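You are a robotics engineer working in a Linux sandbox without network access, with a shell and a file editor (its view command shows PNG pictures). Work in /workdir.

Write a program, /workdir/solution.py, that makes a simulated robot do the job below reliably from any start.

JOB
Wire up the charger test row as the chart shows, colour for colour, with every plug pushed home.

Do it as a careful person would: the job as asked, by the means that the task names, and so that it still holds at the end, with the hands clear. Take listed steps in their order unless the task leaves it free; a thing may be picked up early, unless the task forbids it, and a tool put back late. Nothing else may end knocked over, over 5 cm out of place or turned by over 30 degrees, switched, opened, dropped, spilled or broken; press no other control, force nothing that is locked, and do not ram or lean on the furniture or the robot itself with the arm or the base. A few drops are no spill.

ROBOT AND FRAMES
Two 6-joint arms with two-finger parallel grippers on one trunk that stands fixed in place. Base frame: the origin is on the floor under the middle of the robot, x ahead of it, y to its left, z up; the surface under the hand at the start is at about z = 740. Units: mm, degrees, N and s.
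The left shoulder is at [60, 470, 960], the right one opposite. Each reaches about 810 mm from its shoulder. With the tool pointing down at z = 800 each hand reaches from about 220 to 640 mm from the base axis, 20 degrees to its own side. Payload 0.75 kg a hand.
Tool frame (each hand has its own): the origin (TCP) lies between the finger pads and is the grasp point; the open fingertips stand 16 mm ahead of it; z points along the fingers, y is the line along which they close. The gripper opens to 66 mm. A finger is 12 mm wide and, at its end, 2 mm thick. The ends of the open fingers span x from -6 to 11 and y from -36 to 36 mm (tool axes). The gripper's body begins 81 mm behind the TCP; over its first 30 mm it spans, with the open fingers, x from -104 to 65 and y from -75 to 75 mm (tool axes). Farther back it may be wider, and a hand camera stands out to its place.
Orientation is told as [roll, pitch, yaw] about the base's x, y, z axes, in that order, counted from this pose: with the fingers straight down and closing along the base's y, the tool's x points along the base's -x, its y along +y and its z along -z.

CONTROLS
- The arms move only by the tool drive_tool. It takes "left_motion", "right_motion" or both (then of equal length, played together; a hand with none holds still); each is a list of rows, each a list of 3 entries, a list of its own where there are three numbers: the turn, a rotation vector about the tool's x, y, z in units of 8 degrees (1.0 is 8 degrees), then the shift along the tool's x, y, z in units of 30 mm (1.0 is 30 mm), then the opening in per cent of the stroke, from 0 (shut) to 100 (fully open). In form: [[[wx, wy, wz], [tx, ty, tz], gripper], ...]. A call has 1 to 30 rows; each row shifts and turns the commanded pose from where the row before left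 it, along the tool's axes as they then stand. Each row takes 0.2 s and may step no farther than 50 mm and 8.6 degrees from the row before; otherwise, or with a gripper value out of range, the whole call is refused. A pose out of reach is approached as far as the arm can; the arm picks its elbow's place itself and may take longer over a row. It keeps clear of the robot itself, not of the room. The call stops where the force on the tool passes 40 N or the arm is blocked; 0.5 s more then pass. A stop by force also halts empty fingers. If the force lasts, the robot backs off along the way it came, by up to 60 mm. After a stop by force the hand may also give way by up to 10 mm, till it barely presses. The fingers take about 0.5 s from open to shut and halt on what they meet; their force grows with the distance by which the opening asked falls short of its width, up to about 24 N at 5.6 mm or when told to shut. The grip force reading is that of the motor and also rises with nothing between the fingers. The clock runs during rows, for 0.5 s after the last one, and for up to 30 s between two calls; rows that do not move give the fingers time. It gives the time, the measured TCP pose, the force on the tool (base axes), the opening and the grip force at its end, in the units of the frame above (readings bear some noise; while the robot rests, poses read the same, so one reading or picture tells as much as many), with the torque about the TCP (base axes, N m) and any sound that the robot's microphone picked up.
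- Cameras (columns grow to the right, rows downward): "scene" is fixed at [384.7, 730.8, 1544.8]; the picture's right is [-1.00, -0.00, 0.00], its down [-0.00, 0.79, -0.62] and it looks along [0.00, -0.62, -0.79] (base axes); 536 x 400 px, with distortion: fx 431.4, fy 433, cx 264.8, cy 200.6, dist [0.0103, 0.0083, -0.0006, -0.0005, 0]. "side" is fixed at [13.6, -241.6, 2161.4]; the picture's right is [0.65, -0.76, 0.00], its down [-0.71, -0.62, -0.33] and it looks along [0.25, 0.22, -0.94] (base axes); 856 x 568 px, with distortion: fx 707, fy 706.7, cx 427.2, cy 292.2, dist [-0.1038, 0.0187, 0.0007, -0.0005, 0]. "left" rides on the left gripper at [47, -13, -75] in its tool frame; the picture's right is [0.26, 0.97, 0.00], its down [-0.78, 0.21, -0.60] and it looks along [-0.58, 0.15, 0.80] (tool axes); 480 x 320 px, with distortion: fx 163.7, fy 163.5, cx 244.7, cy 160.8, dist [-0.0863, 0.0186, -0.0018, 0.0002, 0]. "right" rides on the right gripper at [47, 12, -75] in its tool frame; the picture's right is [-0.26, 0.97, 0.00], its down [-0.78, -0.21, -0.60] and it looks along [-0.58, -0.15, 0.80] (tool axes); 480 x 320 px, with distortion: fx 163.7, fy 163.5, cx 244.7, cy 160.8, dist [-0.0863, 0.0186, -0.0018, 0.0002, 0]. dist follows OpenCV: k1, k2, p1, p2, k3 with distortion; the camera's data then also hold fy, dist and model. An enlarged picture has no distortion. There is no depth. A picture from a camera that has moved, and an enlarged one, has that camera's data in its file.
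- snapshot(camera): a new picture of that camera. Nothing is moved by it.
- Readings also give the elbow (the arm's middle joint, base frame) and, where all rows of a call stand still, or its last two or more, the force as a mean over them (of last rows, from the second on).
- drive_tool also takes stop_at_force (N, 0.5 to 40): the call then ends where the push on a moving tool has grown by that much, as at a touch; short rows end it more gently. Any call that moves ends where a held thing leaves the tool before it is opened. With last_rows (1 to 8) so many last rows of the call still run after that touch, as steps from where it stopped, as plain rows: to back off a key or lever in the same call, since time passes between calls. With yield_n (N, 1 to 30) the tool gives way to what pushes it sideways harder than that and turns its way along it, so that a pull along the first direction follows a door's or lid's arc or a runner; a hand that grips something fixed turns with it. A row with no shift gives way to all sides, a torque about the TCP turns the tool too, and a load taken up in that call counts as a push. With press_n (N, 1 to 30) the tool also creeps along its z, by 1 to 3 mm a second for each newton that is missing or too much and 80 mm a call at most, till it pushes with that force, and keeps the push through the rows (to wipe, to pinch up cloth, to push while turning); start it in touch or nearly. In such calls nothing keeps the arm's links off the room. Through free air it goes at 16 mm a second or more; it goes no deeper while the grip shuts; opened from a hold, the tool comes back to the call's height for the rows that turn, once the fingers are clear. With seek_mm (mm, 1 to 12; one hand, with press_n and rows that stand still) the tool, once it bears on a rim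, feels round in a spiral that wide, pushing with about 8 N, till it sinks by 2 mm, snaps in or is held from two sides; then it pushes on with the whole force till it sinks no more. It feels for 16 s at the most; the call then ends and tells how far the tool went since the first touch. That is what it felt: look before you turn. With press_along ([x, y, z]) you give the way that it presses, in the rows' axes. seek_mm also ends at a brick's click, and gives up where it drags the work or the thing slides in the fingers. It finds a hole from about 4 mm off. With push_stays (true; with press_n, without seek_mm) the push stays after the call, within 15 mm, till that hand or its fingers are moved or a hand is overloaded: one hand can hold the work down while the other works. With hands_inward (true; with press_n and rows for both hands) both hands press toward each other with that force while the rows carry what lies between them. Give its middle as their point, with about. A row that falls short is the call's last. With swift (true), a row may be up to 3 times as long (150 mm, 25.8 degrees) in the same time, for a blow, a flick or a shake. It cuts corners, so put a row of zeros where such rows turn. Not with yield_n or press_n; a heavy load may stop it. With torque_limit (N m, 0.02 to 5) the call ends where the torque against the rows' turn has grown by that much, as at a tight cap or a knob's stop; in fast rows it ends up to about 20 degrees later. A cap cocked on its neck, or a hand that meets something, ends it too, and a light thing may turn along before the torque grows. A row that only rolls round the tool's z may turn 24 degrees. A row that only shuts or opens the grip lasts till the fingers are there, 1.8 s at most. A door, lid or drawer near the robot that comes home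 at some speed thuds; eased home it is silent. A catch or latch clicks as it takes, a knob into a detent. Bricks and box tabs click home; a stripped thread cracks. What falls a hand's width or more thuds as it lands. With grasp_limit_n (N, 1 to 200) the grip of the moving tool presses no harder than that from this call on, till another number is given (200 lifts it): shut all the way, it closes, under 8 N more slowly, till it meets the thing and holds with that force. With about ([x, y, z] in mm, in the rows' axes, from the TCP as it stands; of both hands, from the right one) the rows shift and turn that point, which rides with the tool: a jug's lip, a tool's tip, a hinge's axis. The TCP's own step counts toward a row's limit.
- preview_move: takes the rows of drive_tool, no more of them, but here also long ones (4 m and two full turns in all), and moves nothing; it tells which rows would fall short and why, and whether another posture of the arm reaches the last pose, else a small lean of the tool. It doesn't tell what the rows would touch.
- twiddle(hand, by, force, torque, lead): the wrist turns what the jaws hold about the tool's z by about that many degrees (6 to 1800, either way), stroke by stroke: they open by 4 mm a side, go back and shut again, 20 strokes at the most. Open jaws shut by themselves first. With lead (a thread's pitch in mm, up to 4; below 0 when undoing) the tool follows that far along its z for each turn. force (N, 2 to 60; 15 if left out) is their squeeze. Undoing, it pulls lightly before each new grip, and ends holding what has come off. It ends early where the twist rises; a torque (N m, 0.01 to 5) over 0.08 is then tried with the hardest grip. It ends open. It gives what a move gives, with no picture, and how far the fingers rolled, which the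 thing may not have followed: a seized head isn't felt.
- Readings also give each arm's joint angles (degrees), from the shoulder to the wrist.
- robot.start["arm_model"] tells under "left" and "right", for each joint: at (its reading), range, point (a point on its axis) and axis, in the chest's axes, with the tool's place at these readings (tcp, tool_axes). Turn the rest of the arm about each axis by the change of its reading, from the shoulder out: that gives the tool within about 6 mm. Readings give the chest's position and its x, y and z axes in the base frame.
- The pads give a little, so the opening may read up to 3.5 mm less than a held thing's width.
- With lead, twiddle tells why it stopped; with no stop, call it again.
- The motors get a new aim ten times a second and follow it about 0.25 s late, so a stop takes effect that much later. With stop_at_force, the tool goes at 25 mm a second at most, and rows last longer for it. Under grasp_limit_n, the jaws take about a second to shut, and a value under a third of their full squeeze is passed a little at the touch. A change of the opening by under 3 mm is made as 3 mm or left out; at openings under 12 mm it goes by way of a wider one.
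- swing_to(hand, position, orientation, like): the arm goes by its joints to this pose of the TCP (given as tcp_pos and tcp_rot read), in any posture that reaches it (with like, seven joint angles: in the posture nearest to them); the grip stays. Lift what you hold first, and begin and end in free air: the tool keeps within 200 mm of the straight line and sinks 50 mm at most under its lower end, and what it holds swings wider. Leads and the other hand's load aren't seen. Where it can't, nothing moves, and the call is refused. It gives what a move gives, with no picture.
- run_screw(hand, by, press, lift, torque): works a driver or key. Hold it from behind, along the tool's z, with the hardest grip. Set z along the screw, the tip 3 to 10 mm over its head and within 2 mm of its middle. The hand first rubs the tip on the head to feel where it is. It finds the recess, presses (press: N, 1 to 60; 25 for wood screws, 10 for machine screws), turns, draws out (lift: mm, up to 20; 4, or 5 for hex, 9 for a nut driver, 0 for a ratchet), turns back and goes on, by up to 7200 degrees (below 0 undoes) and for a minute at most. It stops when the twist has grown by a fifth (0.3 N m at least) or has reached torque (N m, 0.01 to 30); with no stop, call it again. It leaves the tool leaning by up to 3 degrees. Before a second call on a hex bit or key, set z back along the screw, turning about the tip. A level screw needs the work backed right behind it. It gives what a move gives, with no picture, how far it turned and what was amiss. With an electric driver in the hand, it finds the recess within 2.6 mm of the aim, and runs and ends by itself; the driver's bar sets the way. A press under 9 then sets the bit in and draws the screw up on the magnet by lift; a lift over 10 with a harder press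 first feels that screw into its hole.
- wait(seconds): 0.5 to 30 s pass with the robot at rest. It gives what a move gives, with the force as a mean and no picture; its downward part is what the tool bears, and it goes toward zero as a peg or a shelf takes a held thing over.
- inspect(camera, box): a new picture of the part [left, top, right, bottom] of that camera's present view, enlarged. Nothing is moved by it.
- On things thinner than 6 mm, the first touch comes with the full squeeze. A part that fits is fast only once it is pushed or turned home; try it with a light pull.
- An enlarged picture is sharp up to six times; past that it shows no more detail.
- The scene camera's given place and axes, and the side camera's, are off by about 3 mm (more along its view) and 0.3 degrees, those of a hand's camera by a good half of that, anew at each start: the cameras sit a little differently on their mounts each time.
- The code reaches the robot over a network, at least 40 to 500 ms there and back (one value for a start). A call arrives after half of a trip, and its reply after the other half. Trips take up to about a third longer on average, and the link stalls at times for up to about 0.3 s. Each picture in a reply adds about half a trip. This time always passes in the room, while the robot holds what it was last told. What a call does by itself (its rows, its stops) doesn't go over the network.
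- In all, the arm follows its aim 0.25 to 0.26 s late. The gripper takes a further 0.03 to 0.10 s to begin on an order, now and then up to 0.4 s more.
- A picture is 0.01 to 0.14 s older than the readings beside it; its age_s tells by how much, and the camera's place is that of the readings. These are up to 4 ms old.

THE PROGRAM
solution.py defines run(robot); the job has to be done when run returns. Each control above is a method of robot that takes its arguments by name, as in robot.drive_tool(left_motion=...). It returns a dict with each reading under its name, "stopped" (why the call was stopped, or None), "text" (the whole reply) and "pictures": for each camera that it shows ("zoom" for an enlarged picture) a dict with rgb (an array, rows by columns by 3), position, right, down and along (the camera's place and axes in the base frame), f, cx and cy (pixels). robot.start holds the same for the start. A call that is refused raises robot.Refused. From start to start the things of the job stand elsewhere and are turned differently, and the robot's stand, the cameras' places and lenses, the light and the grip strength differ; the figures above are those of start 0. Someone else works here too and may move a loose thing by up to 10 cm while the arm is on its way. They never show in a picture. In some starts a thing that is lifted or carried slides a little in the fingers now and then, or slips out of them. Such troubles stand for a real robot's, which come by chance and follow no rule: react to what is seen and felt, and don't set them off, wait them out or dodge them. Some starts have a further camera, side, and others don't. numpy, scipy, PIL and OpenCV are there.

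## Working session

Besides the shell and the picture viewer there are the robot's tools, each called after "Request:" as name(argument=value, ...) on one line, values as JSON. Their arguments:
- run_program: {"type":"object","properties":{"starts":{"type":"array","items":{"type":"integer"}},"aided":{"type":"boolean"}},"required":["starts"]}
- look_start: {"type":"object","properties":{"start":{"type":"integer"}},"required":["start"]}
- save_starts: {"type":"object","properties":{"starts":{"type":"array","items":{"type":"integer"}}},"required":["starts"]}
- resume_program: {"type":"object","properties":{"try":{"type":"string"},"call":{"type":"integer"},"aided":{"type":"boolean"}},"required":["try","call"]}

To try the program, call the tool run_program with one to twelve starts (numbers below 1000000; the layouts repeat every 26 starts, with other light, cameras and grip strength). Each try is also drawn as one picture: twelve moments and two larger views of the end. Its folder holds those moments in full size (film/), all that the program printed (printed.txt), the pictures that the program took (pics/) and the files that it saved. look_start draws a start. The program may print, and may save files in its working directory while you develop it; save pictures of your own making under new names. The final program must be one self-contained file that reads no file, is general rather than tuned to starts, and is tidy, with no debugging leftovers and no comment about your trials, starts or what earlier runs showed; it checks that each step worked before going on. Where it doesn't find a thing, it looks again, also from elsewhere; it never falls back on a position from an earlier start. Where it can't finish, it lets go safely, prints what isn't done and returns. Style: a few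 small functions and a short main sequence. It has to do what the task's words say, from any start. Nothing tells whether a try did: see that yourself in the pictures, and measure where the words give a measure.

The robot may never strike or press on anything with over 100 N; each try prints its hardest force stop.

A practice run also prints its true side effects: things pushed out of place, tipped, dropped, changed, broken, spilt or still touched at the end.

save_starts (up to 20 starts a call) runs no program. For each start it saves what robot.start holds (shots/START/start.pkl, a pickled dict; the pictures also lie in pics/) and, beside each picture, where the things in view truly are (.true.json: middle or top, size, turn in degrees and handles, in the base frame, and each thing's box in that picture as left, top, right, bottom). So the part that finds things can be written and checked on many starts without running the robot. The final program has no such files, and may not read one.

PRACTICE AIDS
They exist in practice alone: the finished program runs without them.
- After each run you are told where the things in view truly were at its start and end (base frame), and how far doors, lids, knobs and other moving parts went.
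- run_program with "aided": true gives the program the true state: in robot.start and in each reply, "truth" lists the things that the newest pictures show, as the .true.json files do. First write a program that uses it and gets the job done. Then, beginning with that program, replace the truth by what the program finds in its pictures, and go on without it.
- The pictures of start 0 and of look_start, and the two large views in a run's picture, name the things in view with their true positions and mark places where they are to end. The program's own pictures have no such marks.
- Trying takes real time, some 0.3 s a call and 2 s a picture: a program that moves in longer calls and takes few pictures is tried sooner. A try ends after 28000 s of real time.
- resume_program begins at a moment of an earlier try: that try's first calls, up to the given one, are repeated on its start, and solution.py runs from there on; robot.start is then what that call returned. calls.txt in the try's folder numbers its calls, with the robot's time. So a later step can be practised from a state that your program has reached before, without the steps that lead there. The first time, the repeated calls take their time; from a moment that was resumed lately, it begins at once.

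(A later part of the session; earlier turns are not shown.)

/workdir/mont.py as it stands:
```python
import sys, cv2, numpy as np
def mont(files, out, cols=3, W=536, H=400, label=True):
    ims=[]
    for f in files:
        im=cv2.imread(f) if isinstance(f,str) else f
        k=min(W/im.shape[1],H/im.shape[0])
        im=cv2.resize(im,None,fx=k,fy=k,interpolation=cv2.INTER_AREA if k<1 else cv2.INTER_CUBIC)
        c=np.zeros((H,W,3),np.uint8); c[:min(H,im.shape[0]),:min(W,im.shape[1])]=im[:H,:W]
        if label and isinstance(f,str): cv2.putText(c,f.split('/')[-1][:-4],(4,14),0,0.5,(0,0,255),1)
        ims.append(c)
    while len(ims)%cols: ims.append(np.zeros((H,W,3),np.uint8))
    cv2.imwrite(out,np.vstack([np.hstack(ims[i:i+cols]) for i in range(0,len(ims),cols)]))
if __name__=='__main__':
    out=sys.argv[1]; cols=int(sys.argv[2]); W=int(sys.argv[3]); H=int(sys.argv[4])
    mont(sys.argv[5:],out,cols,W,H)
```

```bash
cd /workdir/runs/014_start25 && ls | head -100 && ls | wc -l && grep -v '^    g\|^    \[d' o.txt | cut -c1-220
```

```text
calls.txt
d001_survey.jpg
d002_survey.jpg
d003_survey.jpg
d004_survey.jpg
d005_survey.jpg
d006_survey.jpg
d007_survey.jpg
d008_survey.jpg
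d009_map.png
d010_survey.jpg
d011_survey.jpg
d012_survey.jpg
d013_survey.jpg
d014_survey.jpg
d015_survey.jpg
d016_sight_black.jpg
d017_sight_black.jpg
d018_lifted_black.jpg
d019_laid_black.jpg
d020_gone_black.jpg
d021_sight_red.jpg
d022_sight_red.jpg
d023_lifted_red.jpg
d024_socket_red.jpg
d025_sight_red.jpg
d026_sight_red.jpg
d027_lifted_red.jpg
d028_laid_red.jpg
d029_sight_red.jpg
d030_sight_red.jpg
d031_lifted_red.jpg
d032_socket_red.jpg
d033_gone_black.jpg
d034_sight_orange.jpg
d035_sight_orange.jpg
d036_lifted_orange.jpg
d037_socket_orange.jpg
d038_sight_white.jpg
d039_sight_white.jpg
d040_lifted_white.jpg
d041_laid_white.jpg
d042_survey.jpg
d043_survey.jpg
d044_survey.jpg
d045_survey.jpg
d046_survey.jpg
d047_survey.jpg
d048_survey.jpg
d049_survey.jpg
d050_sight_orange.jpg
d051_sight_orange.jpg
d052_lifted_orange.jpg
d053_socket_orange.jpg
d054_survey.jpg
d055_survey.jpg
d056_survey.jpg
d057_survey.jpg
d058_survey.jpg
d059_survey.jpg
d060_gone_black.jpg
d061_gone_black.jpg
d062_sight_yellow.jpg
d063_sight_yellow.jpg
d064_lifted_yellow.jpg
d065_laid_yellow.jpg
d066_sight_yellow.jpg
d067_sight_yellow.jpg
d068_lifted_yellow.jpg
d069_socket_yellow.jpg
d070_survey.jpg
d071_survey.jpg
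d072_sight_yellow.jpg
d073_sight_yellow.jpg
d074_lifted_yellow.jpg
d075_laid_yellow.jpg
d076_sight_yellow.jpg
d077_sight_yellow.jpg
d078_lifted_yellow.jpg
d079_socket_yellow.jpg
d080_socket_yellow.jpg
d081_socket_yellow.jpg
d082_socket_yellow.jpg
d083_socket_yellow.jpg
d084_socket_yellow.jpg
d085_socket_yellow.jpg
d086_laid_yellow.jpg
d087_sight_yellow.jpg
d088_sight_yellow.jpg
d089_lifted_yellow.jpg
d090_socket_yellow.jpg
d091_socket_yellow.jpg
d092_gone_black.jpg
d093_sight_green.jpg
d094_sight_green.jpg
d095_lifted_green.jpg
d096_socket_green.jpg
d097_socket_green.jpg
d098_sight_green.jpg
d099_sight_green.jpg
155
row [(1.1990920305252075, '[525.9 -22.2 740. ] [ 0.   0.  -6.5]')]
cal left (134, 0.79) [-0.41 -0.02 -0.02 -0.47  0.09  3.68] [525.  -23.7 740. ] [ 0.   0.  -7.1]
cal left (218, 0.8) [ 0.25  0.31  0.07 -1.53 -0.59  6.22] [530.4 -23.6 739.8] [ 0.   0.  -6.3]
cal left (338, 0.71) [ 0.37  0.23  0.09 -1.54 -0.32  6.52] [530.3 -22.9 739.5] [ 0.   0.  -6.1]
cal left (166, 0.93) [ 0.39  0.21 -0.06 -1.61 -0.18  6.63] [530.5 -22.5 739.9] [ 0.   0.  -6.1]
cal right (144, 0.83) [ 0.06 -0.3  -0.3   2.74 -1.23  1.27] [532.6 -21.  739.8] [ 0.   0.  -5.9]
cal right (258, 0.75) [ 0.25 -0.13 -0.25  2.27 -1.88  1.57] [533.8 -20.2 739.7] [ 0.   0.  -5.8]
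cal right (309, 0.64) [ 0.06 -0.01 -0.33  2.04 -1.92  1.58] [534.  -19.5 739.7] [ 0.   0.  -5.7]
cal right (152, 0.9) [ 0.01  0.11 -0.41  2.17 -1.97  1.33] [534.4 -19.2 739.6] [ 0.   0.  -5.7]
JOB black (0.0, 99.5, 32.0) [ -39.8 -172.2    6. ] [  0.   0. -90.] stage right 1.72 try 0 t 115.4 117.6
  sight black [ -37.7 -172.     1.4] [  3.7   1.3 -91.4] 51 0.96 moved [ 0.54 -0.71 -4.58]
  plan stage right 2.03 [22.1 -4.6 -1.9] clutter 0.0
  sight black [ -38.3 -173.1    1.9] [ -1.6   1.5 -92. ] 32 0.82 moved [-0.59 -1.09 -2.13]
  lowered [0.33 0.64 0.33] [-0.05  0.94  1.39]
  opening 10.9
  held black [-2.3 -1.6 16.6] [-180.    -4.6 -180. ] 5 0.16 moved [ 0.19 -0.    0.16  0.02 -0.07 -0.02]
  lay down [-100.  -80.    6.] [  0.   0. -60.]
  lowered [-0.35 -1.18  0.56] [1.18 1.9  1.02]
JOB black (0.0, 99.5, 32.0) [ -6.8 381.2   6. ] [ 0.  0. 40.] rake left 1.11 try 1 t 115.4 152.4
JOB red (0.0, 346.0, 28.0) [-86.2 398.8   6. ] [  0.   0. 100.] insert left 0.66 try 0 t 161.0 157.4
  sight red [-86.8 401.    3.1] [ 4.9  3.8 96.6] 48 0.94 moved [-0.52  2.74 -2.89]
  plan insert left 0.71 [  0. -20.   0.] clutter 0.0
  sight red [-87.  402.    2.8] [ 4.8  0.9 96.1] 45 0.88 moved [-0.26  1.04 -1.25]
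  lowered [ 0.41  0.11 -0.32] [ 0.19 -0.35  3.52]
  opening 10.9
  held red [-1.   1.5 13.7] [-179.4  -17.4  178.6] 26 0.7 moved [ 0.52  2.19 -1.01  0.1  -2.59  1.35]
  insert cost 0.0 roll 0
  cal (98, 0.73) [ 19.1  22.4 103.   -4.1  38.5   9.6]
  held red [-1.   1.6 13.7] [-179.5  -16.5  178.6] 32 0.84 moved [-0.04  0.02  0.02 -0.06 -0.94  0.03]
  socket 20 0.91 [ 0.61  0.26 -0.33]
  entered [ 5.2   0.98 -0.95] 1.3898211529055167
HOME red (0.0, 346.0, 28.0)
JOB red (0.0, 219.5, 32.0) [-107.2   76.8    6. ] [   0.    0. -100.] insert left 0.12 try 0 t 231.8 157.4
  sight red [-106.4   96.7    2.9] [ -4.5   3.7 -72.1] 46 0.87 moved [-1.17  0.93 -3.1 ]
  plan stage left 0.0 [  0. -20.   0.] clutter 0.086736836
  sight red [-105.8   95.3    2.1] [  0.4   2.7 -70.8] 47 0.92 moved [ 0.66 -1.42 -1.94]
  lowered [ 0.1  -0.07 -0.7 ] [-0.5   1.09 -2.04]
  opening 10.9
  held red [-2.4  1.2 16.1] [-179.8  -16.1 -179.5] 22 0.81 moved [ 0.36  1.11  1.    0.41 -3.91 -0.5 ]
  lay down [-140.  140.    6.] [  0.   0. -60.]
  lowered [ 0.78 -1.07  0.46] [ 0.44 -0.52 -0.5 ]
JOB red (0.0, 219.5, 32.0) [-141.8  138.8    6. ] [  0.   0. -60.] insert left 0.56 try 1 t 270.5 157.4
  sight red [-141.1  138.1    3.2] [  3.2   3.7 -62.9] 50 0.98 moved [ 0.63 -0.66 -2.77]
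  plan insert left 0.52 [  0. -20.   0.] clutter 0.0
  sight red [-140.7  137.7    2.9] [  3.    1.2 -63.2] 48 0.94 moved [ 0.44 -0.4  -1.11]
  lowered [-0.6  -0.17  0.58] [-0.53 -1.17 -0.35]
  opening 10.9
  held red [-1.5  1.4 14.3] [-179.2  -18.4  179.1] 26 0.84 moved [ 2.26  1.24 -0.57  0.52 -1.82  0.84]
  insert cost 0.0 roll 0
  cal (234, 0.86) [34.4 27.7 91.9 -9.7 43.6 28.1]
  held red [-1.4  1.2 14.2] [-179.7  -18.1  180. ] 23 0.82 moved [-0.18 -0.17  0.04 -0.22 -0.37 -0.79]
  socket 16 1.0 [-0.22 -1.04 -0.01]
  entered [ 4.51  0.24 -0.95] 2.010368782379231
HOME red (0.0, 219.5, 32.0)
JOB black (0.0, 99.5, 32.0) [-101.2  -83.8    6. ] [  0.   0. -70.] insert left 0.31 try 1 t 341.3 157.4
JOB orange (0.0, -346.0, 66.1) [ -62.2 -287.8    6. ] [  0.   0. -70.] insert right 0.49 try 0 t 345.7 157.4
  sight orange [ -59.1 -288.8    4.2] [  0.9   4.9 -69.2] 54 1.0 moved [ 0.15 -0.02 -1.82]
  plan insert right 0.5 [  0. -25.   0.] clutter 0.0
  sight orange [ -59.3 -290.7    2.6] [ -0.4   0.4 -69.3] 49 0.94 moved [-0.18 -1.9  -1.54]
  lowered [1.27 0.14 1.31] [-5.96 -3.01 -5.91]
  opening 17.1
  held orange [-1.3  1.5 13.8] [-179.4  -25.   178.8] 23 1.0 moved [ 0.38  2.26  1.39  0.03 -0.63  1.1 ]
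  insert cost 0.1211514592089391 roll 0
  cal (136, 0.82) [ 21.8  10.5 124.5 -28.7  27.7  49.6]
  held orange [-1.5  1.5 13.7] [-179.8  -24.7  179.4] 16 0.7 moved [ 0.06 -0.04  0.15 -0.09 -0.36 -0.58]
  socket 9 1.0 [-0.76 -1.   -0.71]
  entered [ 4.41  0.21 -0.49] 2.373377345403701
HOME orange (0.0, -346.0, 66.1)
JOB white (0.0, -179.5, 32.0) [-50.2 -14.8   6. ] [  0.   0. -80.] stage left 1.05 try 0 t 351.5 435.6
  sight white [-50.9 -15.8   3.7] [  0.5   1.8 -81.1] 46 0.88 moved [-0.65  3.48 -2.34]
  plan stage left 1.36 [ 14.5 -34.1  -8.3] clutter 0.0
  sight white [-51.1 -15.9   3.4] [ -0.1  -0.1 -81.4] 47 0.96 moved [-0.15 -0.09 -0.57]
  lowered [-1.1  -1.53  1.17] [ 0.55  0.28 -0.34]
  opening 17.9
  held white [-0.2  1.1 19.2] [179.6 -35.6 179.2] 13 0.35 moved [ 2.39  1.17 -0.43 -0.83  0.02  0.61]
  lay down [-100.  -40.    6.] [0. 0. 0.]
  lowered [ 0.34 -0.32 -0.66] [-1.17  1.72  0.21]
JOB orange (0.0, -219.5, 32.0) [-137.2  -96.8    6. ] [ 0.  0. 90.] insert right 0.08 try 0 t 541.9 535.7
  sight orange [-138.8  -98.4    2.6] [-1.   3.9 89.9] 48 0.91 moved [-0.    0.32 -3.35]
  plan insert right 0.08 [  0. -35.   0.] clutter 0.009658324
  sight orange [-138.5  -97.     1.6] [-1.6  0.7 91. ] 44 0.88 moved [ 0.26  1.46 -2.37]
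  lowered [0.67 2.   4.49] [-2.69 -4.03 -8.19]
  opening 16.8
  held orange [ 1.9  1.5 17.8] [ 179.9  -36.  -179.8] 23 0.79 moved [ 0.85  2.51 -0.92 -0.01  0.56 -0.16]
  insert cost 0.0 roll 0
  cal (232, 0.87) [ 41.7  18.  115.6 -56.6  34.   90.2]
  held orange [ 2.   1.5 18.3] [179.9 -36.3 180. ] 28 0.93 moved [ 0.23  0.01 -0.44 -0.12  0.3   0.2 ]
  socket 11 1.0 [-0.32  0.33 -0.11]
  entered [ 5.21  0.38 -0.54] 2.422153594657945
HOME orange (0.0, -219.5, 32.0)
JOB black (0.0, 99.5, 32.0) [ -6.8 639.2   6. ] [ 0.  0. 40.] insert left 0.32 try 1 t 675.5 677.6
JOB black (0.0, 99.5, 32.0) [-37.2 357.2   6. ] [ 0.  0. 40.] rake left 2.36 try 1 t 684.6 681.2
JOB yellow (0.0, 179.5, 32.0) [-158.2 -127.8    6. ] [ 0.  0. 80.] stage right 0.0 try 0 t 689.3 681.2
  sight yellow [-158.5 -128.6    2.1] [-2.1  5.1 80.1] 50 0.98 moved [-0.7   0.11 -3.93]
  plan stage right 0.02 [  0. -20.   0.] clutter 0.010826582
  sight yellow [-158.6 -128.2    1.5] [-3.4  2.3 80.6] 49 0.96 moved [-0.11  0.4  -2.48]
  lowered [-0.48  0.29  0.99] [-1.45 -0.69 -1.23]
  opening 10.9
  held yellow [-1.8  1.7 15. ] [-179.8  -21.8  179.5] 17 0.74 moved [ 1.96  2.18 -0.95 -0.01  1.52  0.45]
  lay down [-120.   40.    6.] [ 0.  0. 30.]
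  lowered [-0.72  0.89  1.28] [-0.48  1.09  3.1 ]
JOB yellow (0.0, 179.5, 32.0) [-125.2   38.2    6. ] [ 0.  0. 40.] insert left 0.57 try 1 t 694.6 727.0
  sight yellow [-120.6   42.     3. ] [ 2.   6.8 36.3] 49 0.98 moved [ 1.14  0.28 -3.03]
  plan insert left 0.33 [  0. -30.   0.] clutter 0.009482302
  sight yellow [-119.7   43.5    2.4] [ 2.4  3.6 35.6] 48 0.98 moved [ 0.88  1.46 -1.61]
  lowered [ 0.18  1.38 -0.3 ] [ 0.65 -2.84  4.17]
  opening 10.9
  held yellow [ 0.8  1.2 13.2] [-179.2  -33.6  178.3] 20 0.74 moved [-1.16  1.01 -0.24 -0.05  3.16  1.38]
  insert cost 0.0 roll 0
  cal (268, 0.84) [ 42.2  29.2  97.2 -35.6  32.1  56.6]
  held yellow [ 0.6  1.  13.7] [-179.4  -33.6  179.2] 19 0.9 moved [ 0.47 -0.2  -0.31  0.25  0.   -0.74]
  socket 16 1.0 [-0.34 -0.81  0.04]
  entered [ 5.35  0.67 -0.67] 0.9996403446601559
HOME yellow (0.0, 179.5, 32.0)
JOB yellow (0.0, 27.0, 28.0) [-188.2  -61.8    6. ] [  0.   0. -90.] stage left 0.0 try 0 t 805.2 732.7
  sight yellow [-188.9  -63.2    3.6] [ -0.1   5.3 -92.9] 51 1.0 moved [-0.66 -1.94 -2.44]
  plan stage left 0.0 [  0. -20.   0.] clutter 0.08486931
  sight yellow [-188.8  -64.5    1.8] [  1.1   0.6 -93.2] 48 0.94 moved [ 0.13 -1.27 -2.24]
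  lowered [-0.27  0.59 -0.33] [ 1.25 -0.87  0.3 ]
  opening 10.9
  held yellow [-1.9  0.6 18.1] [ 179.8  -21.  -179.4] 22 0.96 moved [ 1.65  1.87 -0.3   0.02  0.8  -0.53]
  lay down [-100.   20.    6.] [  0.   0. -90.]
  lowered [-1.06  0.65 -0.66] [ 2.58 -1.07  0.2 ]
JOB yellow (0.0, 27.0, 28.0) [-100.8   21.8    6. ] [  0.   0. -40.] insert left 0.81 try 1 t 840.7 732.7
  sight yellow [-101.1   19.3    3.1] [ -0.7   4.3 -43.2] 49 0.96 moved [-0.36 -0.96 -2.88]
  plan insert left 0.81 [  0. -25.   0.] clutter 0.00033757716
  sight yellow [-99.8  18.8   2. ] [  2.1   0.4 -43.2] 46 0.92 moved [ 1.3  -0.49 -2.02]
  lowered [ 1.12  0.29 -0.15] [-1.24  0.15 -3.34]
  opening 10.9
  held yellow [-0.9  1.1 14.3] [-179.8  -24.2  179.5] 21 0.81 moved [ 0.77 -0.4  -0.78  0.03 -1.15  0.45]
  insert cost 0.5403844824366355 roll -12
  cal (325, 0.78) [ 50.1  42.8  66.5 -10.4  45.2  46.2]
  held yellow [-0.8  0.8 14.5] [-179.9  -24.3 -179.5] 21 0.88 moved [ 0.01 -0.26 -0.2   0.22  0.08 -0.87]
  socket 18 0.9 [ 0.47 -1.04 -0.13]
  entered [ 5.1  -0.42 -0.79] 0.6551405371049766
STOP left stopped in row 1 (left hand): the force on the tool passed its limit at 40 N (the readings are from after the stop); the commanded pose is now the measured one [-21.54  29.35  39.8 ]
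  held yellow [-0.8  0.9 14.6] [-179.8  -24.3 -179.9] 22 0.92 moved [ 0.05  0.04 -0.12 -0.02  0.06  0.37]
  socket 23 0.96 [ 0.74 -0.67 -0.36]
  entered [ 6.22  0.3  -2.08] 1.276530027417111
STOP left stopped in row 2 (left hand): the force on the tool passed its limit at 40 N (the readings are from after the stop); the commanded pose is now the measured one [-21.62  29.3   40.04]
  held yellow [-0.7  0.9 14.7] [-180.   -25.2 -179.8] 22 0.96 moved [-0.08 -0.02 -0.18 -0.14  0.84 -0.14]
  socket 19 0.9 [ 0.58 -0.76 -0.11]
  entered [ 4.46 -0.15 -0.68] 2.1832246504552204
STOP left stopped in row 1 (left hand): the force on the tool passed its limit at 40 N (the readings are from after the stop); the commanded pose is now the measured one [-24.11  29.24  39.14]
  held yellow [-0.6  0.9 14.4] [-179.9  -24.   179.9] 23 0.92 moved [-0.24  0.02  0.31  0.   -1.22  0.25]
  socket 19 0.95 [ 0.58 -1.02 -0.28]
  entered [ 4.76 -0.7  -1.12] 2.1060964147069763
STOP left stopped in row 1 (left hand): the force on the tool passed its limit at 40 N (the readings are from after the stop); the commanded pose is now the measured one [-21.24  29.16  38.62]
  held yellow [-0.6  0.9 14.4] [-179.9  -23.5 -179.8] 23 0.92 moved [ 0.04 -0.   -0.06  0.07 -0.47 -0.22]
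  socket 18 0.9 [ 0.4  -0.94 -0.17]
  entered [ 5.47  0.69 -1.57] 0.7413018411950437
STOP left stopped in row 2 (left hand): the force on the tool passed its limit at 40 N (the readings are from after the stop); the commanded pose is now the measured one [-21.11  29.07  39.  ]
  held yellow [-0.5  0.8 14.1] [-179.9  -22.6 -179.8] 22 0.88 moved [-0.21 -0.04  0.25  0.02 -0.92  0.01]
  socket 19 0.9 [ 0.59 -0.88 -0.1 ]
  entered [ 3.85 -0.61 -0.99] 2.161870765228581
STOP left stopped in row 14 (left hand): the force on the tool passed its limit at 40 N (the readings are from after the stop); the commanded pose is now the measured one [-22.34  29.25  41.3 ]
  held yellow [-0.1  0.9 14.8] [ 179.9  -25.6 -179.7] 24 0.96 moved [-0.08  0.05 -0.79 -0.17  2.99 -0.08]
  socket 26 0.93 [ 0.77 -0.87 -0.43]
  entered [ 5.07 -0.35 -0.31] 0.9521169799885483
STOP left stopped in row 1 (left hand): the force on the tool passed its limit at 40 N (the readings are from after the stop); the commanded pose is now the measured one [-23.97  29.07  40.11]
  SETBACK the plug does not go in
  lay down [-100.   20.    6.] [  0.   0. -30.]
  lowered [-0.61 -0.27 -0.33] [ 0.07  1.08 -3.69]
JOB yellow (0.0, 27.0, 28.0) [-104.2   15.2    6. ] [  0.   0. -40.] insert left 0.78 try 2 t 1247.0 732.7
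  sight yellow [-102.7   15.9    3.3] [ -0.4   4.2 -38.1] 47 0.92 moved [-0.4   0.64 -2.71]
  plan insert left 0.76 [  0. -30.   0.] clutter 0.009072386
  sight yellow [-101.4   15.6    2.1] [  2.4  -0.3 -38.5] 50 1.0 moved [ 1.28 -0.29 -1.85]
  lowered [ 0.23 -0.38  0.61] [ 0.48 -0.05 -0.05]
  opening 10.9
  held yellow [-0.2  0.8 14.5] [-179.9  -30.1 -180. ] 20 0.87 moved [ 0.38 -0.03 -0.4   0.07 -0.18 -0.01]
  insert cost 0.4 roll -12
  cal (320, 0.8) [ 52.   40.5  72.2 -20.5  38.9  56.6]
  held yellow [-0.2  0.8 15. ] [-180.   -29.9 -179.6] 21 0.91 moved [ 0.33 -0.06 -0.42  0.16 -0.26 -0.36]
  socket 19 0.86 [ 0.44 -0.89 -0.35]
  entered [ 5.22 -0.08 -1.32] 0.15320366515498268
STOP left stopped in row 2 (left hand): the force on the tool passed its limit at 40 N (the readings are from after the stop); the commanded pose is now the measured one [-22.54  28.82  39.63]
  held yellow [-0.2  0.8 15.1] [-179.8  -29.2  179.9] 22 0.92 moved [ 0.06  0.07 -0.12 -0.08 -0.64  0.45]
  socket 18 0.82 [ 0.59 -0.68 -0.33]
  entered [ 4.71  0.49 -1.77] 2.3447769671476655
HOME yellow (0.0, 27.0, 28.0)
JOB black (0.0, 99.5, 32.0) [-36.8 357.8   6. ] [ 0.  0. 40.] rake left 2.44 try 1 t 1372.2 732.7
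JOB green (0.0, 139.5, 32.0) [-213.8  326.2    6. ] [ 0.  0. 90.] insert left 0.08 try 0 t 1376.1 732.7
  sight green [-213.6  328.7    3.1] [ 2.5  2.  93.2] 47 0.92 moved [-1.83  0.42 -2.95]
  plan insert left 0.08 [  0. -35.   0.] clutter 0.0
  sight green [-213.9  330.     3.3] [ 4.7  0.2 93.2] 43 0.88 moved [-0.31  1.31 -0.73]
  lowered [0.62 0.08 1.41] [-3.8   1.18 -5.63]
  opening 10.9
  held green [-0.9  0.8 15.8] [ 179.8  -34.4 -179.2] 17 0.85 moved [ 0.04 -0.57  0.53  0.28 -1.35 -0.66]
  insert cost 0.0 roll 0
  cal (271, 0.79) [ 46.7  30.9  91.8 -37.3  36.6  62.4]
  held green [-0.8  1.  15.9] [-179.6  -34.   179.8] 18 0.86 moved [ 0.02  0.15 -0.1  -0.05 -0.35  0.86]
  socket 11 0.85 [-0.16 -0.96 -0.07]
  entered [ 5.71  0.72 -0.48] 0.5413845692241745
STOP left stopped in row 1 (left hand): the force on the tool passed its limit at 40 N (the readings are from after the stop); the commanded pose is now the measured one [-23.37 138.89  42.8 ]
  held green [-0.7  1.  15.6] [-179.5  -31.8  179.5] 17 0.81 moved [-0.25  0.01  0.18 -0.05 -2.25  0.25]
  socket 16 1.0 [-0.26 -1.04  0.09]
  entered [ 5.27  0.51 -1.43] 0.5615972041023307
HOME green (0.0, 139.5, 32.0)
JOB green (0.0, -292.0, 28.0) [-187.2 -304.2    6. ] [  0.   0. -90.] insert right 0.48 try 0 t 1504.6 732.7
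  sight green [-183.  -309.4    2.5] [ -1.6   1.9 -88.8] 51 1.0 moved [ 1.28 -0.63 -3.53]
  plan insert right 0.48 [  0. -35.   0.] clutter 0.0
  sight green [-183.6 -310.8    2.3] [ -0.5  -0.3 -88.5] 43 0.88 moved [-0.65 -1.39 -1.68]
  lowered [0.83 0.96 2.02] [-3.29 -5.8  -6.65]
  opening 10.9
  held green [-2.1  1.6 17.6] [ 180.   -34.9 -179.8] 19 0.86 moved [ 2.08  1.71  0.14  0.07 -0.38 -0.17]
  insert cost 0.4 roll -12
  cal (130, 0.7) [ 38.2  17.4 120.4 -59.1  40.3  83.3]
  held green [-2.1  1.6 17.2] [-179.9  -34.3 -179.9] 20 0.95 moved [-0.18 -0.06  0.3   0.11 -0.6   0.08]
  socket 10 1.0 [-0.34 -1.14 -0.41]
  entered [ 5.17 -0.32  0.47] -0.06685416441806113
HOME green (0.0, -292.0, 28.0)
JOB black (0.0, 99.5, 32.0) [-135.8  -20.2    6. ] [  0.   0. -60.] stage left 0.0 try 1 t 1508.7 1589.1
  sight black [-135.7  -19.9    3.5] [ -2.1   6.8 -62.3] 47 0.92 moved [ 0.06 -1.69 -2.53]
  plan stage left 0.0 [  0. -20.   0.] clutter 0.1082194
  sight black [-134.5  -20.6    1.9] [  3.2   0.8 -62.3] 47 0.92 moved [ 1.21 -0.64 -2.15]
  lowered [-0.13 -0.38  0.07] [-0.58  2.56  2.2 ]
  opening 10.9
  held black [-2.   0.9 19.3] [-179.4  -18.1  179.6] 24 0.89 moved [ 1.58  1.33 -1.89  0.46 -1.71  0.34]
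  lay down [-100.    0.    6.] [  0.   0. -60.]
  lowered [-0.69 -0.45  0.63] [-2.3   2.05 -6.68]
JOB black (0.0, 99.5, 32.0) [-102.8   -1.2    6. ] [  0.   0. -60.] insert left 0.12 try 2 t 1628.0 1592.7
  sight black [-101.7   -0.9    2.3] [  3.3   3.6 -60.1] 48 0.94 moved [ 1.06 -1.67 -3.66]
  plan insert left 0.12 [  0. -30.   0.] clutter 0.0
  sight black [-101.6   -1.2    2.1] [  3.4   1.  -60.2] 45 0.9 moved [ 0.08 -0.3  -1.91]
  lowered [ 0.34 -0.62  0.66] [-1.9   0.77 -4.06]
  opening 10.9
  held black [-0.5  0.6 15.4] [-180.   -31.1 -179.6] 16 0.84 moved [ 0.79  0.05 -0.54  0.22  0.67 -0.36]
  insert cost 0.0 roll 0
  cal (297, 0.79) [ 49.3  35.5  81.3 -29.6  42.8  57. ]
  held black [-0.6  0.8 16. ] [-179.9  -30.5 -179.9] 15 0.71 moved [ 0.39  0.2  -0.49 -0.07 -0.57  0.28]
  socket 15 0.94 [-0.27 -0.97  0.05]
  entered [ 5.45  0.37 -1.22] 1.700446285977882
STOP left stopped in row 1 (left hand): the force on the tool passed its limit at 40 N (the readings are from after the stop); the commanded pose is now the measured one [-22.89  99.13  43.85]
  held black [-0.8  0.8 16.5] [-179.8  -29.2  180. ] 19 0.83 moved [ 0.43 -0.01 -0.31  0.04 -1.28  0.13]
  socket 15 0.94 [-0.26 -1.04  0.11]
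  entered [ 5.15  0.7  -1.48] 2.044421561750248
HOME black (0.0, 99.5, 32.0)
JOB black (0.0, -99.5, 32.0) [-324.8 -392.8    6. ] [  0.   0. -90.] rake right 1.78 try 0 t 1748.4 1592.7
SHORT ['stops so far: 10, the hardest at 40 N']
  sight black [-314.7 -390.     6.2] [  3.1  -0.  -85. ] 18 0.29 moved [3.58 0.78 0.21]
  plan rake right 0.49 [ 0. 32. 80.] clutter 0.12176649
SHORT ['stops so far: 10, the hardest at 40 N']
SHORT ['stops so far: 10, the hardest at 40 N']
  lowered [ 6.8  -1.43 93.66] [ -3.39   0.75 -25.64]
SHORT ['stops so far: 10, the hardest at 40 N']
SHORT ['stops so far: 10, the hardest at 40 N']
SHORT ['stops so far: 10, the hardest at 40 N']
SHORT ['stops so far: 10, the hardest at 40 N']
SHORT ['stops so far: 10, the hardest at 40 N']
SHORT ['stops so far: 10, the hardest at 40 N']
SHORT ['stops so far: 10, the hardest at 40 N']
  raked [-64.06  -2.01  92.53]
SHORT ['stops so far: 10, the hardest at 40 N']
SHORT ['stops so far: 10, the hardest at 40 N']
SHORT ['stops so far: 10, the hardest at 40 N']
JOB black (0.0, -99.5, 32.0) [-250.2 -436.8    6. ] [  0.   0. -20.] stage right 1.94 try 1 t 1752.9 1776.7
JOB black (0.0, -99.5, 32.0) [-317.2 -411.8    6. ] [ 0.  0. 90.] rake right 1.61 try 1 t 1752.9 1784.5
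SHORT ['stops so far: 10, the hardest at 40 N']
  sight black [-310.5 -406.6    6.2] [  0.5  -0.5 120.7] 3 0.11 moved [ 8.75 -0.8   0.22]
  plan rake right 0.28 [   0.   32. -130.] clutter 0.27248085
SHORT ['stops so far: 10, the hardest at 40 N']
SHORT ['stops so far: 10, the hardest at 40 N']
  lowered [ 8.98  1.07 89.15] [ -2.58   1.24 -26.05]
SHORT ['stops so far: 10, the hardest at 40 N']
SHORT ['stops so far: 10, the hardest at 40 N']
SHORT ['stops so far: 10, the hardest at 40 N']
SHORT ['stops so far: 10, the hardest at 40 N']
SHORT ['stops so far: 10, the hardest at 40 N']
SHORT ['stops so far: 10, the hardest at 40 N']
SHORT ['stops so far: 10, the hardest at 40 N']
  raked [-60.15   1.34  88.93]
SHORT ['stops so far: 10, the hardest at 40 N']
SHORT ['stops so far: 10, the hardest at 40 N']
SHORT ['stops so far: 10, the hardest at 40 N']
JOB black (0.0, -99.5, 32.0) [-293.2 -531.8    6. ] [  0.   0. -80.] rake right 0.0 try 2 t 1752.9 1812.7
SHORT ['stops so far: 10, the hardest at 40 N']
  sight black [-293.3 -531.7    6. ] [  0.   0. -80.] 0 0.0 moved [-0.  0.  0.]
  plan rake right 0.0 [ 0. 32. 80.] clutter 0.1546459
SHORT ['stops so far: 10, the hardest at 40 N']
SHORT ['stops so far: 10, the hardest at 40 N']
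SHORT ['stops so far: 10, the hardest at 40 N']
  lowered [-74.16 117.5  169.02] [ 37.12 -58.55 -46.35]
SHORT ['stops so far: 10, the hardest at 40 N']
SHORT ['stops so far: 10, the hardest at 40 N']
SHORT ['stops so far: 10, the hardest at 40 N']
STOP right stopped in row 11 (right hand): the force on the tool passed its limit at 58 N (the readings are from after the stop); the commanded pose is now the measured one [ -91.53 -399.62   68.97]
  SETBACK outer stopped in row 11 (right hand): the force on the tool passed its limit at 58 N (the readings are from after the stop); the commanded pose is now the measured one
JOB black (0.0, -99.5, 32.0) [-293.2 -531.8    6. ] [  0.   0. -80.] rake right 0.0 try 3 t 1752.9 1843.5
SHORT ['stops so far: 11, the hardest at 58 N']
JOB blue (0.0, 292.0, 66.1) [-264.8  355.8    6. ] [ 0.  0. 90.] stage left 0.0 try 0 t 1752.9 1848.1
  sight blue [-264.   353.4    3.1] [-0.6  1.5 89.2] 55 0.98 moved [ 0.78 -0.34 -2.9 ]
  plan insert left 0.32 [  0. -25.   0.] clutter 0.018530576
  sight blue [-263.8  353.8    3.7] [ 0.2  0.6 89.3] 53 1.0 moved [ 0.21  0.4  -0.28]
  lowered [0.73 0.14 1.41] [-1.78  1.07 -4.81]
STOP left stopped in row 1 (left hand): the force on the tool passed its limit at 40 N (the readings are from after the stop); the commanded pose is now the measured one [-260.81  346.31   17.63]
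  SETBACK outer stopped in row 1 (left hand): the force on the tool passed its limit at 40 N (the readings are from after the stop); the commanded pose is now the measured one
JOB blue (0.0, 292.0, 66.1) [-264.8  353.8    6. ] [ 0.  0. 90.] stage left 0.0 try 1 t 1880.5 1852.2
  sight blue [-260.5  354.1    3.2] [-0.5  1.2 86.8] 55 1.0 moved [-0.27  0.37 -2.79]
  plan insert left 0.32 [  0. -25.   0.] clutter 0.028585551
  sight blue [-260.8  354.4    3.7] [ 0.3  0.2 86.7] 52 0.98 moved [-0.26  0.28 -0.33]
  lowered [ 0.72 -0.27  1.41] [-3.35  2.79 -4.53]
STOP left stopped in row 1 (left hand): the force on the tool passed its limit at 40 N (the readings are from after the stop); the commanded pose is now the measured one [-260.01  346.9    17.66]
  SETBACK outer stopped in row 1 (left hand): the force on the tool passed its limit at 40 N (the readings are from after the stop); the commanded pose is now the measured one
JOB blue (0.0, 292.0, 66.1) [-260.2  353.8    6. ] [ 0.  0. 90.] insert left 0.32 try 2 t 1906.4 1852.2
  sight blue [-258.9  354.1    2.7] [ 0.3  0.4 85.9] 54 0.98 moved [-0.19  0.35 -3.35]
  plan insert left 0.32 [  0. -25.   0.] clutter 0.018614968
  sight blue [-259.   354.1    3.8] [ 0.   0.6 85.7] 51 0.96 moved [-0.05 -0.04 -0.17]
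  lowered [ 1.46 -0.33  1.61] [-2.86  1.84 -4.43]
STOP left stopped in row 1 (left hand): the force on the tool passed its limit at 40 N (the readings are from after the stop); the commanded pose is now the measured one [-258.5   346.51   17.45]
  SETBACK outer stopped in row 1 (left hand): the force on the tool passed its limit at 40 N (the readings are from after the stop); the commanded pose is now the measured one
JOB blue (0.0, -139.5, 32.0) [-272.8 -283.2    6. ] [  0.   0. -90.] stage right 0.8 try 0 t 1933.4 1852.2
  sight blue [-270.8 -282.6    1.6] [ -3.7   6.5 -92.7] 49 0.91 moved [-0.   -0.85 -4.39]
  plan stage right 0.8 [-12.7 -19.5   4.3] clutter 0.13447627
  sight blue [-271.3 -284.4    1. ] [ -0.1   0.6 -91.3] 39 0.74 moved [-0.54 -1.81 -3.02]
  lowered [-0.09 -0.01 -0.4 ] [-0.06 -0.07 -1.07]
  opening 17.1
  held blue [-2.1  1.7 18.1] [-179.5  -20.6 -179.9] 23 0.7 moved [ 0.78  1.93  0.06  0.47  0.66 -0.05]
  lay down [-220. -260.    6.] [  0.   0. -90.]
  lowered [-0.58 -0.58  1.46] [ 0.7   0.99 -0.82]
JOB blue (0.0, -139.5, 32.0) [-221.8 -258.8    6. ] [  0.   0. -90.] stage right 0.0 try 1 t 1938.1 1970.3
  sight blue [-220.7 -260.9    1.3] [ -1.5   5.7 -90.9] 49 0.91 moved [-0.93 -2.11 -4.71]
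  plan stage right 0.0 [  0. -20.   0.] clutter 0.10359399
  sight blue [-221.  -262.1    1.7] [ -2.7   1.5 -90.4] 49 0.91 moved [-0.3  -1.19 -2.34]
  lowered [-1.01 -0.88 -1.5 ] [-0.51 -1.54 -1.3 ]
  opening 17.1
  held blue [-0.2  2.  15.1] [-179.7  -22.   179.2] 25 0.83 moved [ 0.87  0.48 -0.2  -0.04  1.7   0.76]
  lay down [-180. -260.    6.] [  0.   0. -90.]
  lowered [0.01 0.79 0.44] [-0.82 -1.21 -1.74]
JOB blue (0.0, -139.5, 32.0) [-177.8 -257.2    6. ] [  0.   0. -90.] stage right 0.0 try 2 t 1938.1 2003.8
  sight blue [-177.7 -259.2    1.5] [ -2.8   5.6 -90.2] 49 0.91 moved [ 0.01 -1.93 -4.46]
  plan stage right 0.0 [  0. -20.   0.] clutter 0.083333336
  sight blue [-177.9 -260.3    1.3] [ -3.7   1.2 -89.5] 47 0.87 moved [-0.12 -1.12 -2.68]
  lowered [ 0.64  0.56 -0.05] [-1.36 -1.68 -2.6 ]
  opening 17.1
  held blue [-2.6  1.7 16.4] [179.9 -18.8 179.4] 21 0.7 moved [ 0.03  2.86  0.15 -0.25 -1.1   0.53]
  lay down [-100. -180.    6.] [  0.   0. -90.]
  lowered [-0.04  0.12  0.39] [-0.02  1.26 -1.67]
JOB blue (0.0, -139.5, 32.0) [ -95.2 -182.2    6. ] [  0.   0. -80.] insert right 0.08 try 3 t 1938.1 2037.0
  sight blue [ -95.7 -184.6    0.4] [ -0.4   2.7 -85.2] 51 0.94 moved [-0.45 -4.36 -5.6 ]
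  plan insert right 0.11 [  0. -35.   0.] clutter 0.07022811
  sight blue [ -96.1 -185.8    1. ] [ -1.6  -0.4 -85.3] 50 0.98 moved [-0.38 -1.17 -2.99]
  lowered [0.44 0.16 0.91] [-0.06  0.97 -2.63]
  opening 17.1
  held blue [-0.7  1.4 16. ] [-179.9  -33.4  179.8] 13 0.62 moved [ 0.48  2.27 -0.54 -0.05 -1.47  0.17]
  insert cost 0.0 roll 0
  cal (259, 0.78) [ 48.7  29.1  97.5 -44.2  44.2  82.6]
  held blue [-0.9  1.6 15.9] [179.7 -33.2 179.7] 20 0.91 moved [ 0.07  0.22  0.23 -0.37 -0.22  0.05]
  socket 11 1.0 [-0.33  0.54 -0.16]
  entered [ 5.2   0.23 -0.81] -0.031248473332433413
HOME blue (0.0, -139.5, 32.0)
JOB blue (0.0, 292.0, 66.1) [-258.8  353.8    6. ] [ 0.  0. 90.] insert left 0.32 try 3 t 1938.1 2123.4
  sight blue [-259.3  362.8    2.5] [ 1.1  0.9 86.7] 54 1.0 moved [-0.5   0.03 -3.52]
  plan insert left 0.32 [  0. -25.   0.] clutter 0.023618344
  sight blue [-259.1  362.7    3.6] [ 0.5  0.4 86.5] 52 1.0 moved [ 0.12 -0.1  -0.38]
  lowered [ 0.87 -0.56  1.62] [-5.55  3.73 -4.32]
  opening 16.8
  held blue [-1.1  0.7 14.5] [-179.4  -26.6  179.7] 33 0.87 moved [0.21 1.64 0.71 0.48 1.06 0.3 ]
  insert cost 0.0 roll 0
  cal (100, 0.49) [ 27.4  20.9 107.3 -17.6  28.4  29.8]
  held blue [-0.8  0.6 14.1] [-179.4  -26.4  179.2] 35 0.95 moved [-0.39 -0.06  0.21 -0.21 -0.2   0.39]
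  socket 14 1.0 [-0.78  0.67 -0.12]
  entered [ 4.5   0.52 -0.49] 2.2204749920651796
HOME blue (0.0, 292.0, 66.1)
JOB black (0.0, -99.5, 32.0) [-297.8 -487.2    6. ] [  0.   0. -90.] rake right 0.0 try 3 t 2218.2 2127.2
SHORT ['stops so far: 14, the hardest at 58 N']
JOB black (0.0, -99.5, 32.0) [ -6.8 389.2   6. ] [ 0.  0. 40.] None None inf try 3 t 2250.6 2247.3
JOB black (0.0, -99.5, 32.0) [ -6.8 389.2   6. ] [ 0.  0. 40.] None None inf try 4 t 2250.6 2247.3
JOB black (0.0, -99.5, 32.0) [ -6.8 389.2   6. ] [ 0.  0. 40.] None None inf try 5 t 2250.6 2247.3
JOB black (0.0, -99.5, 32.0) [ -6.8 389.2   6. ] [ 0.  0. 40.] None None inf try 6 t 2250.6 2247.3
JOB black (0.0, -99.5, 32.0) [ -6.8 389.2   6. ] [ 0.  0. 40.] None None inf try 7 t 2250.6 2247.3
JOB black (0.0, -99.5, 32.0) [ -6.8 389.2   6. ] [ 0.  0. 40.] None None inf try 8 t 2250.6 2247.3
JOB black (0.0, -99.5, 32.0) [ -6.8 389.2   6. ] [ 0.  0. 40.] None None inf try 9 t 2250.6 2247.3
END 11 {'black': [(0.0, -99.5, 32.0)], 'white': [(0.0, -27.0, 66.1), (0.0, -179.5, 32.0)]} real 1167.3018069267273
```

View /workdir/runs/014_start25/film.png

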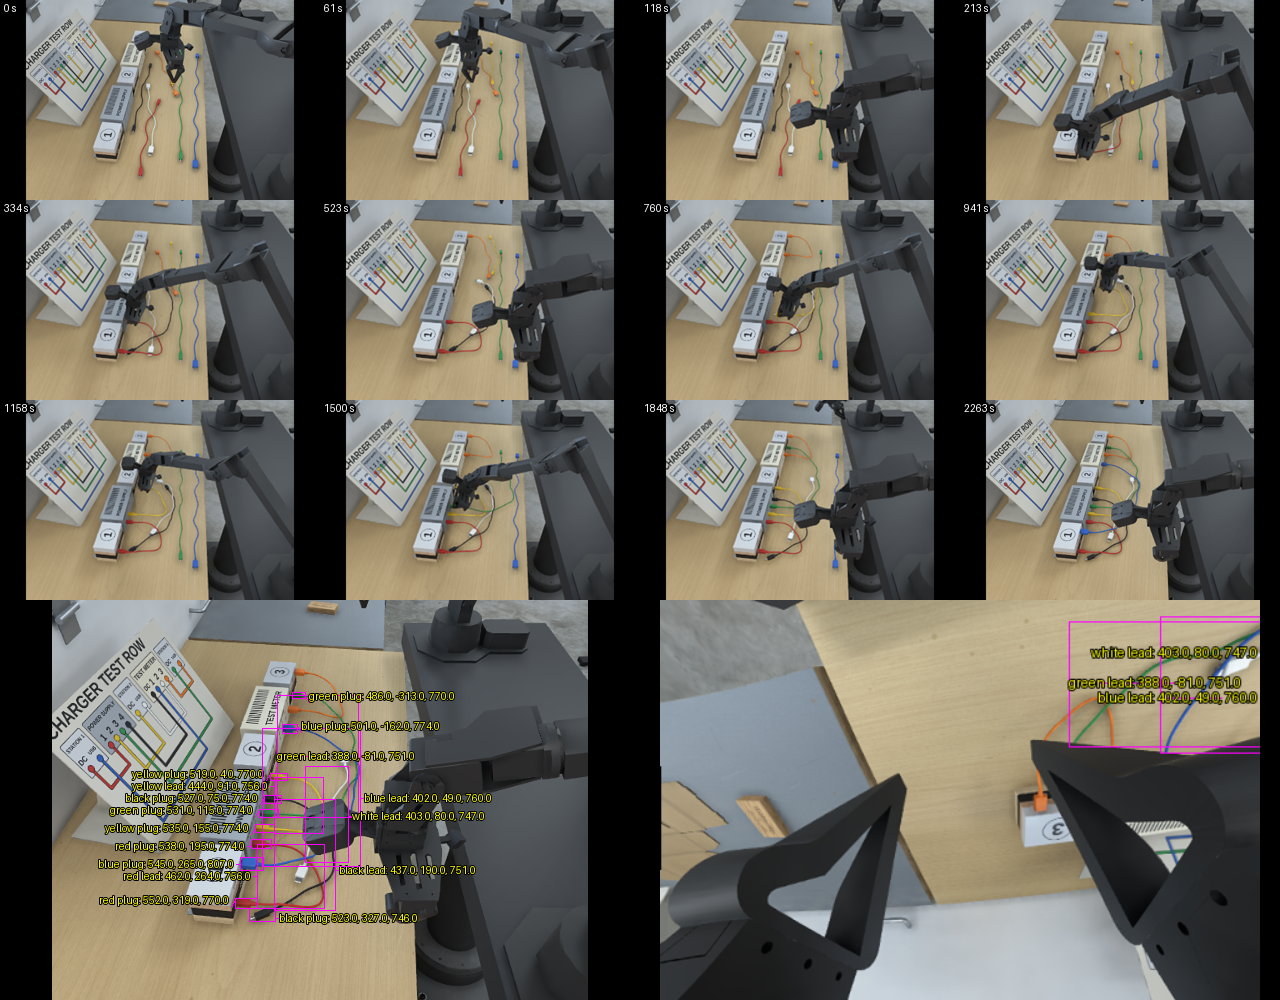

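```bash
cd /workdir/runs/014_start25 && ls *map* && grep map o.txt; python3 -c "
import cv2,numpy as np,glob
ims=[cv2.imread(f) for f in sorted(glob.glob('d*_map.png'))]
cv2.imwrite('/tmp/m.png',cv2.resize(np.vstack(ims),None,fx=1.5,fy=1.5,interpolation=0))"; cd /workdir; python3 mont.py /tmp/s.png 4 480 320 runs/014_start25/d00[1-8]_*.jpg
```

```text
d009_map.png
d146_map.png
    [d009] map {'red': 2, 'yellow': 1, 'green': 2, 'black': 4, 'blue': 2, 'white': 0, 'orange': 2}
    [d146] map {'red': 0, 'yellow': 0, 'green': 0, 'black': 3, 'blue': 0, 'white': 0, 'orange': 0}
```

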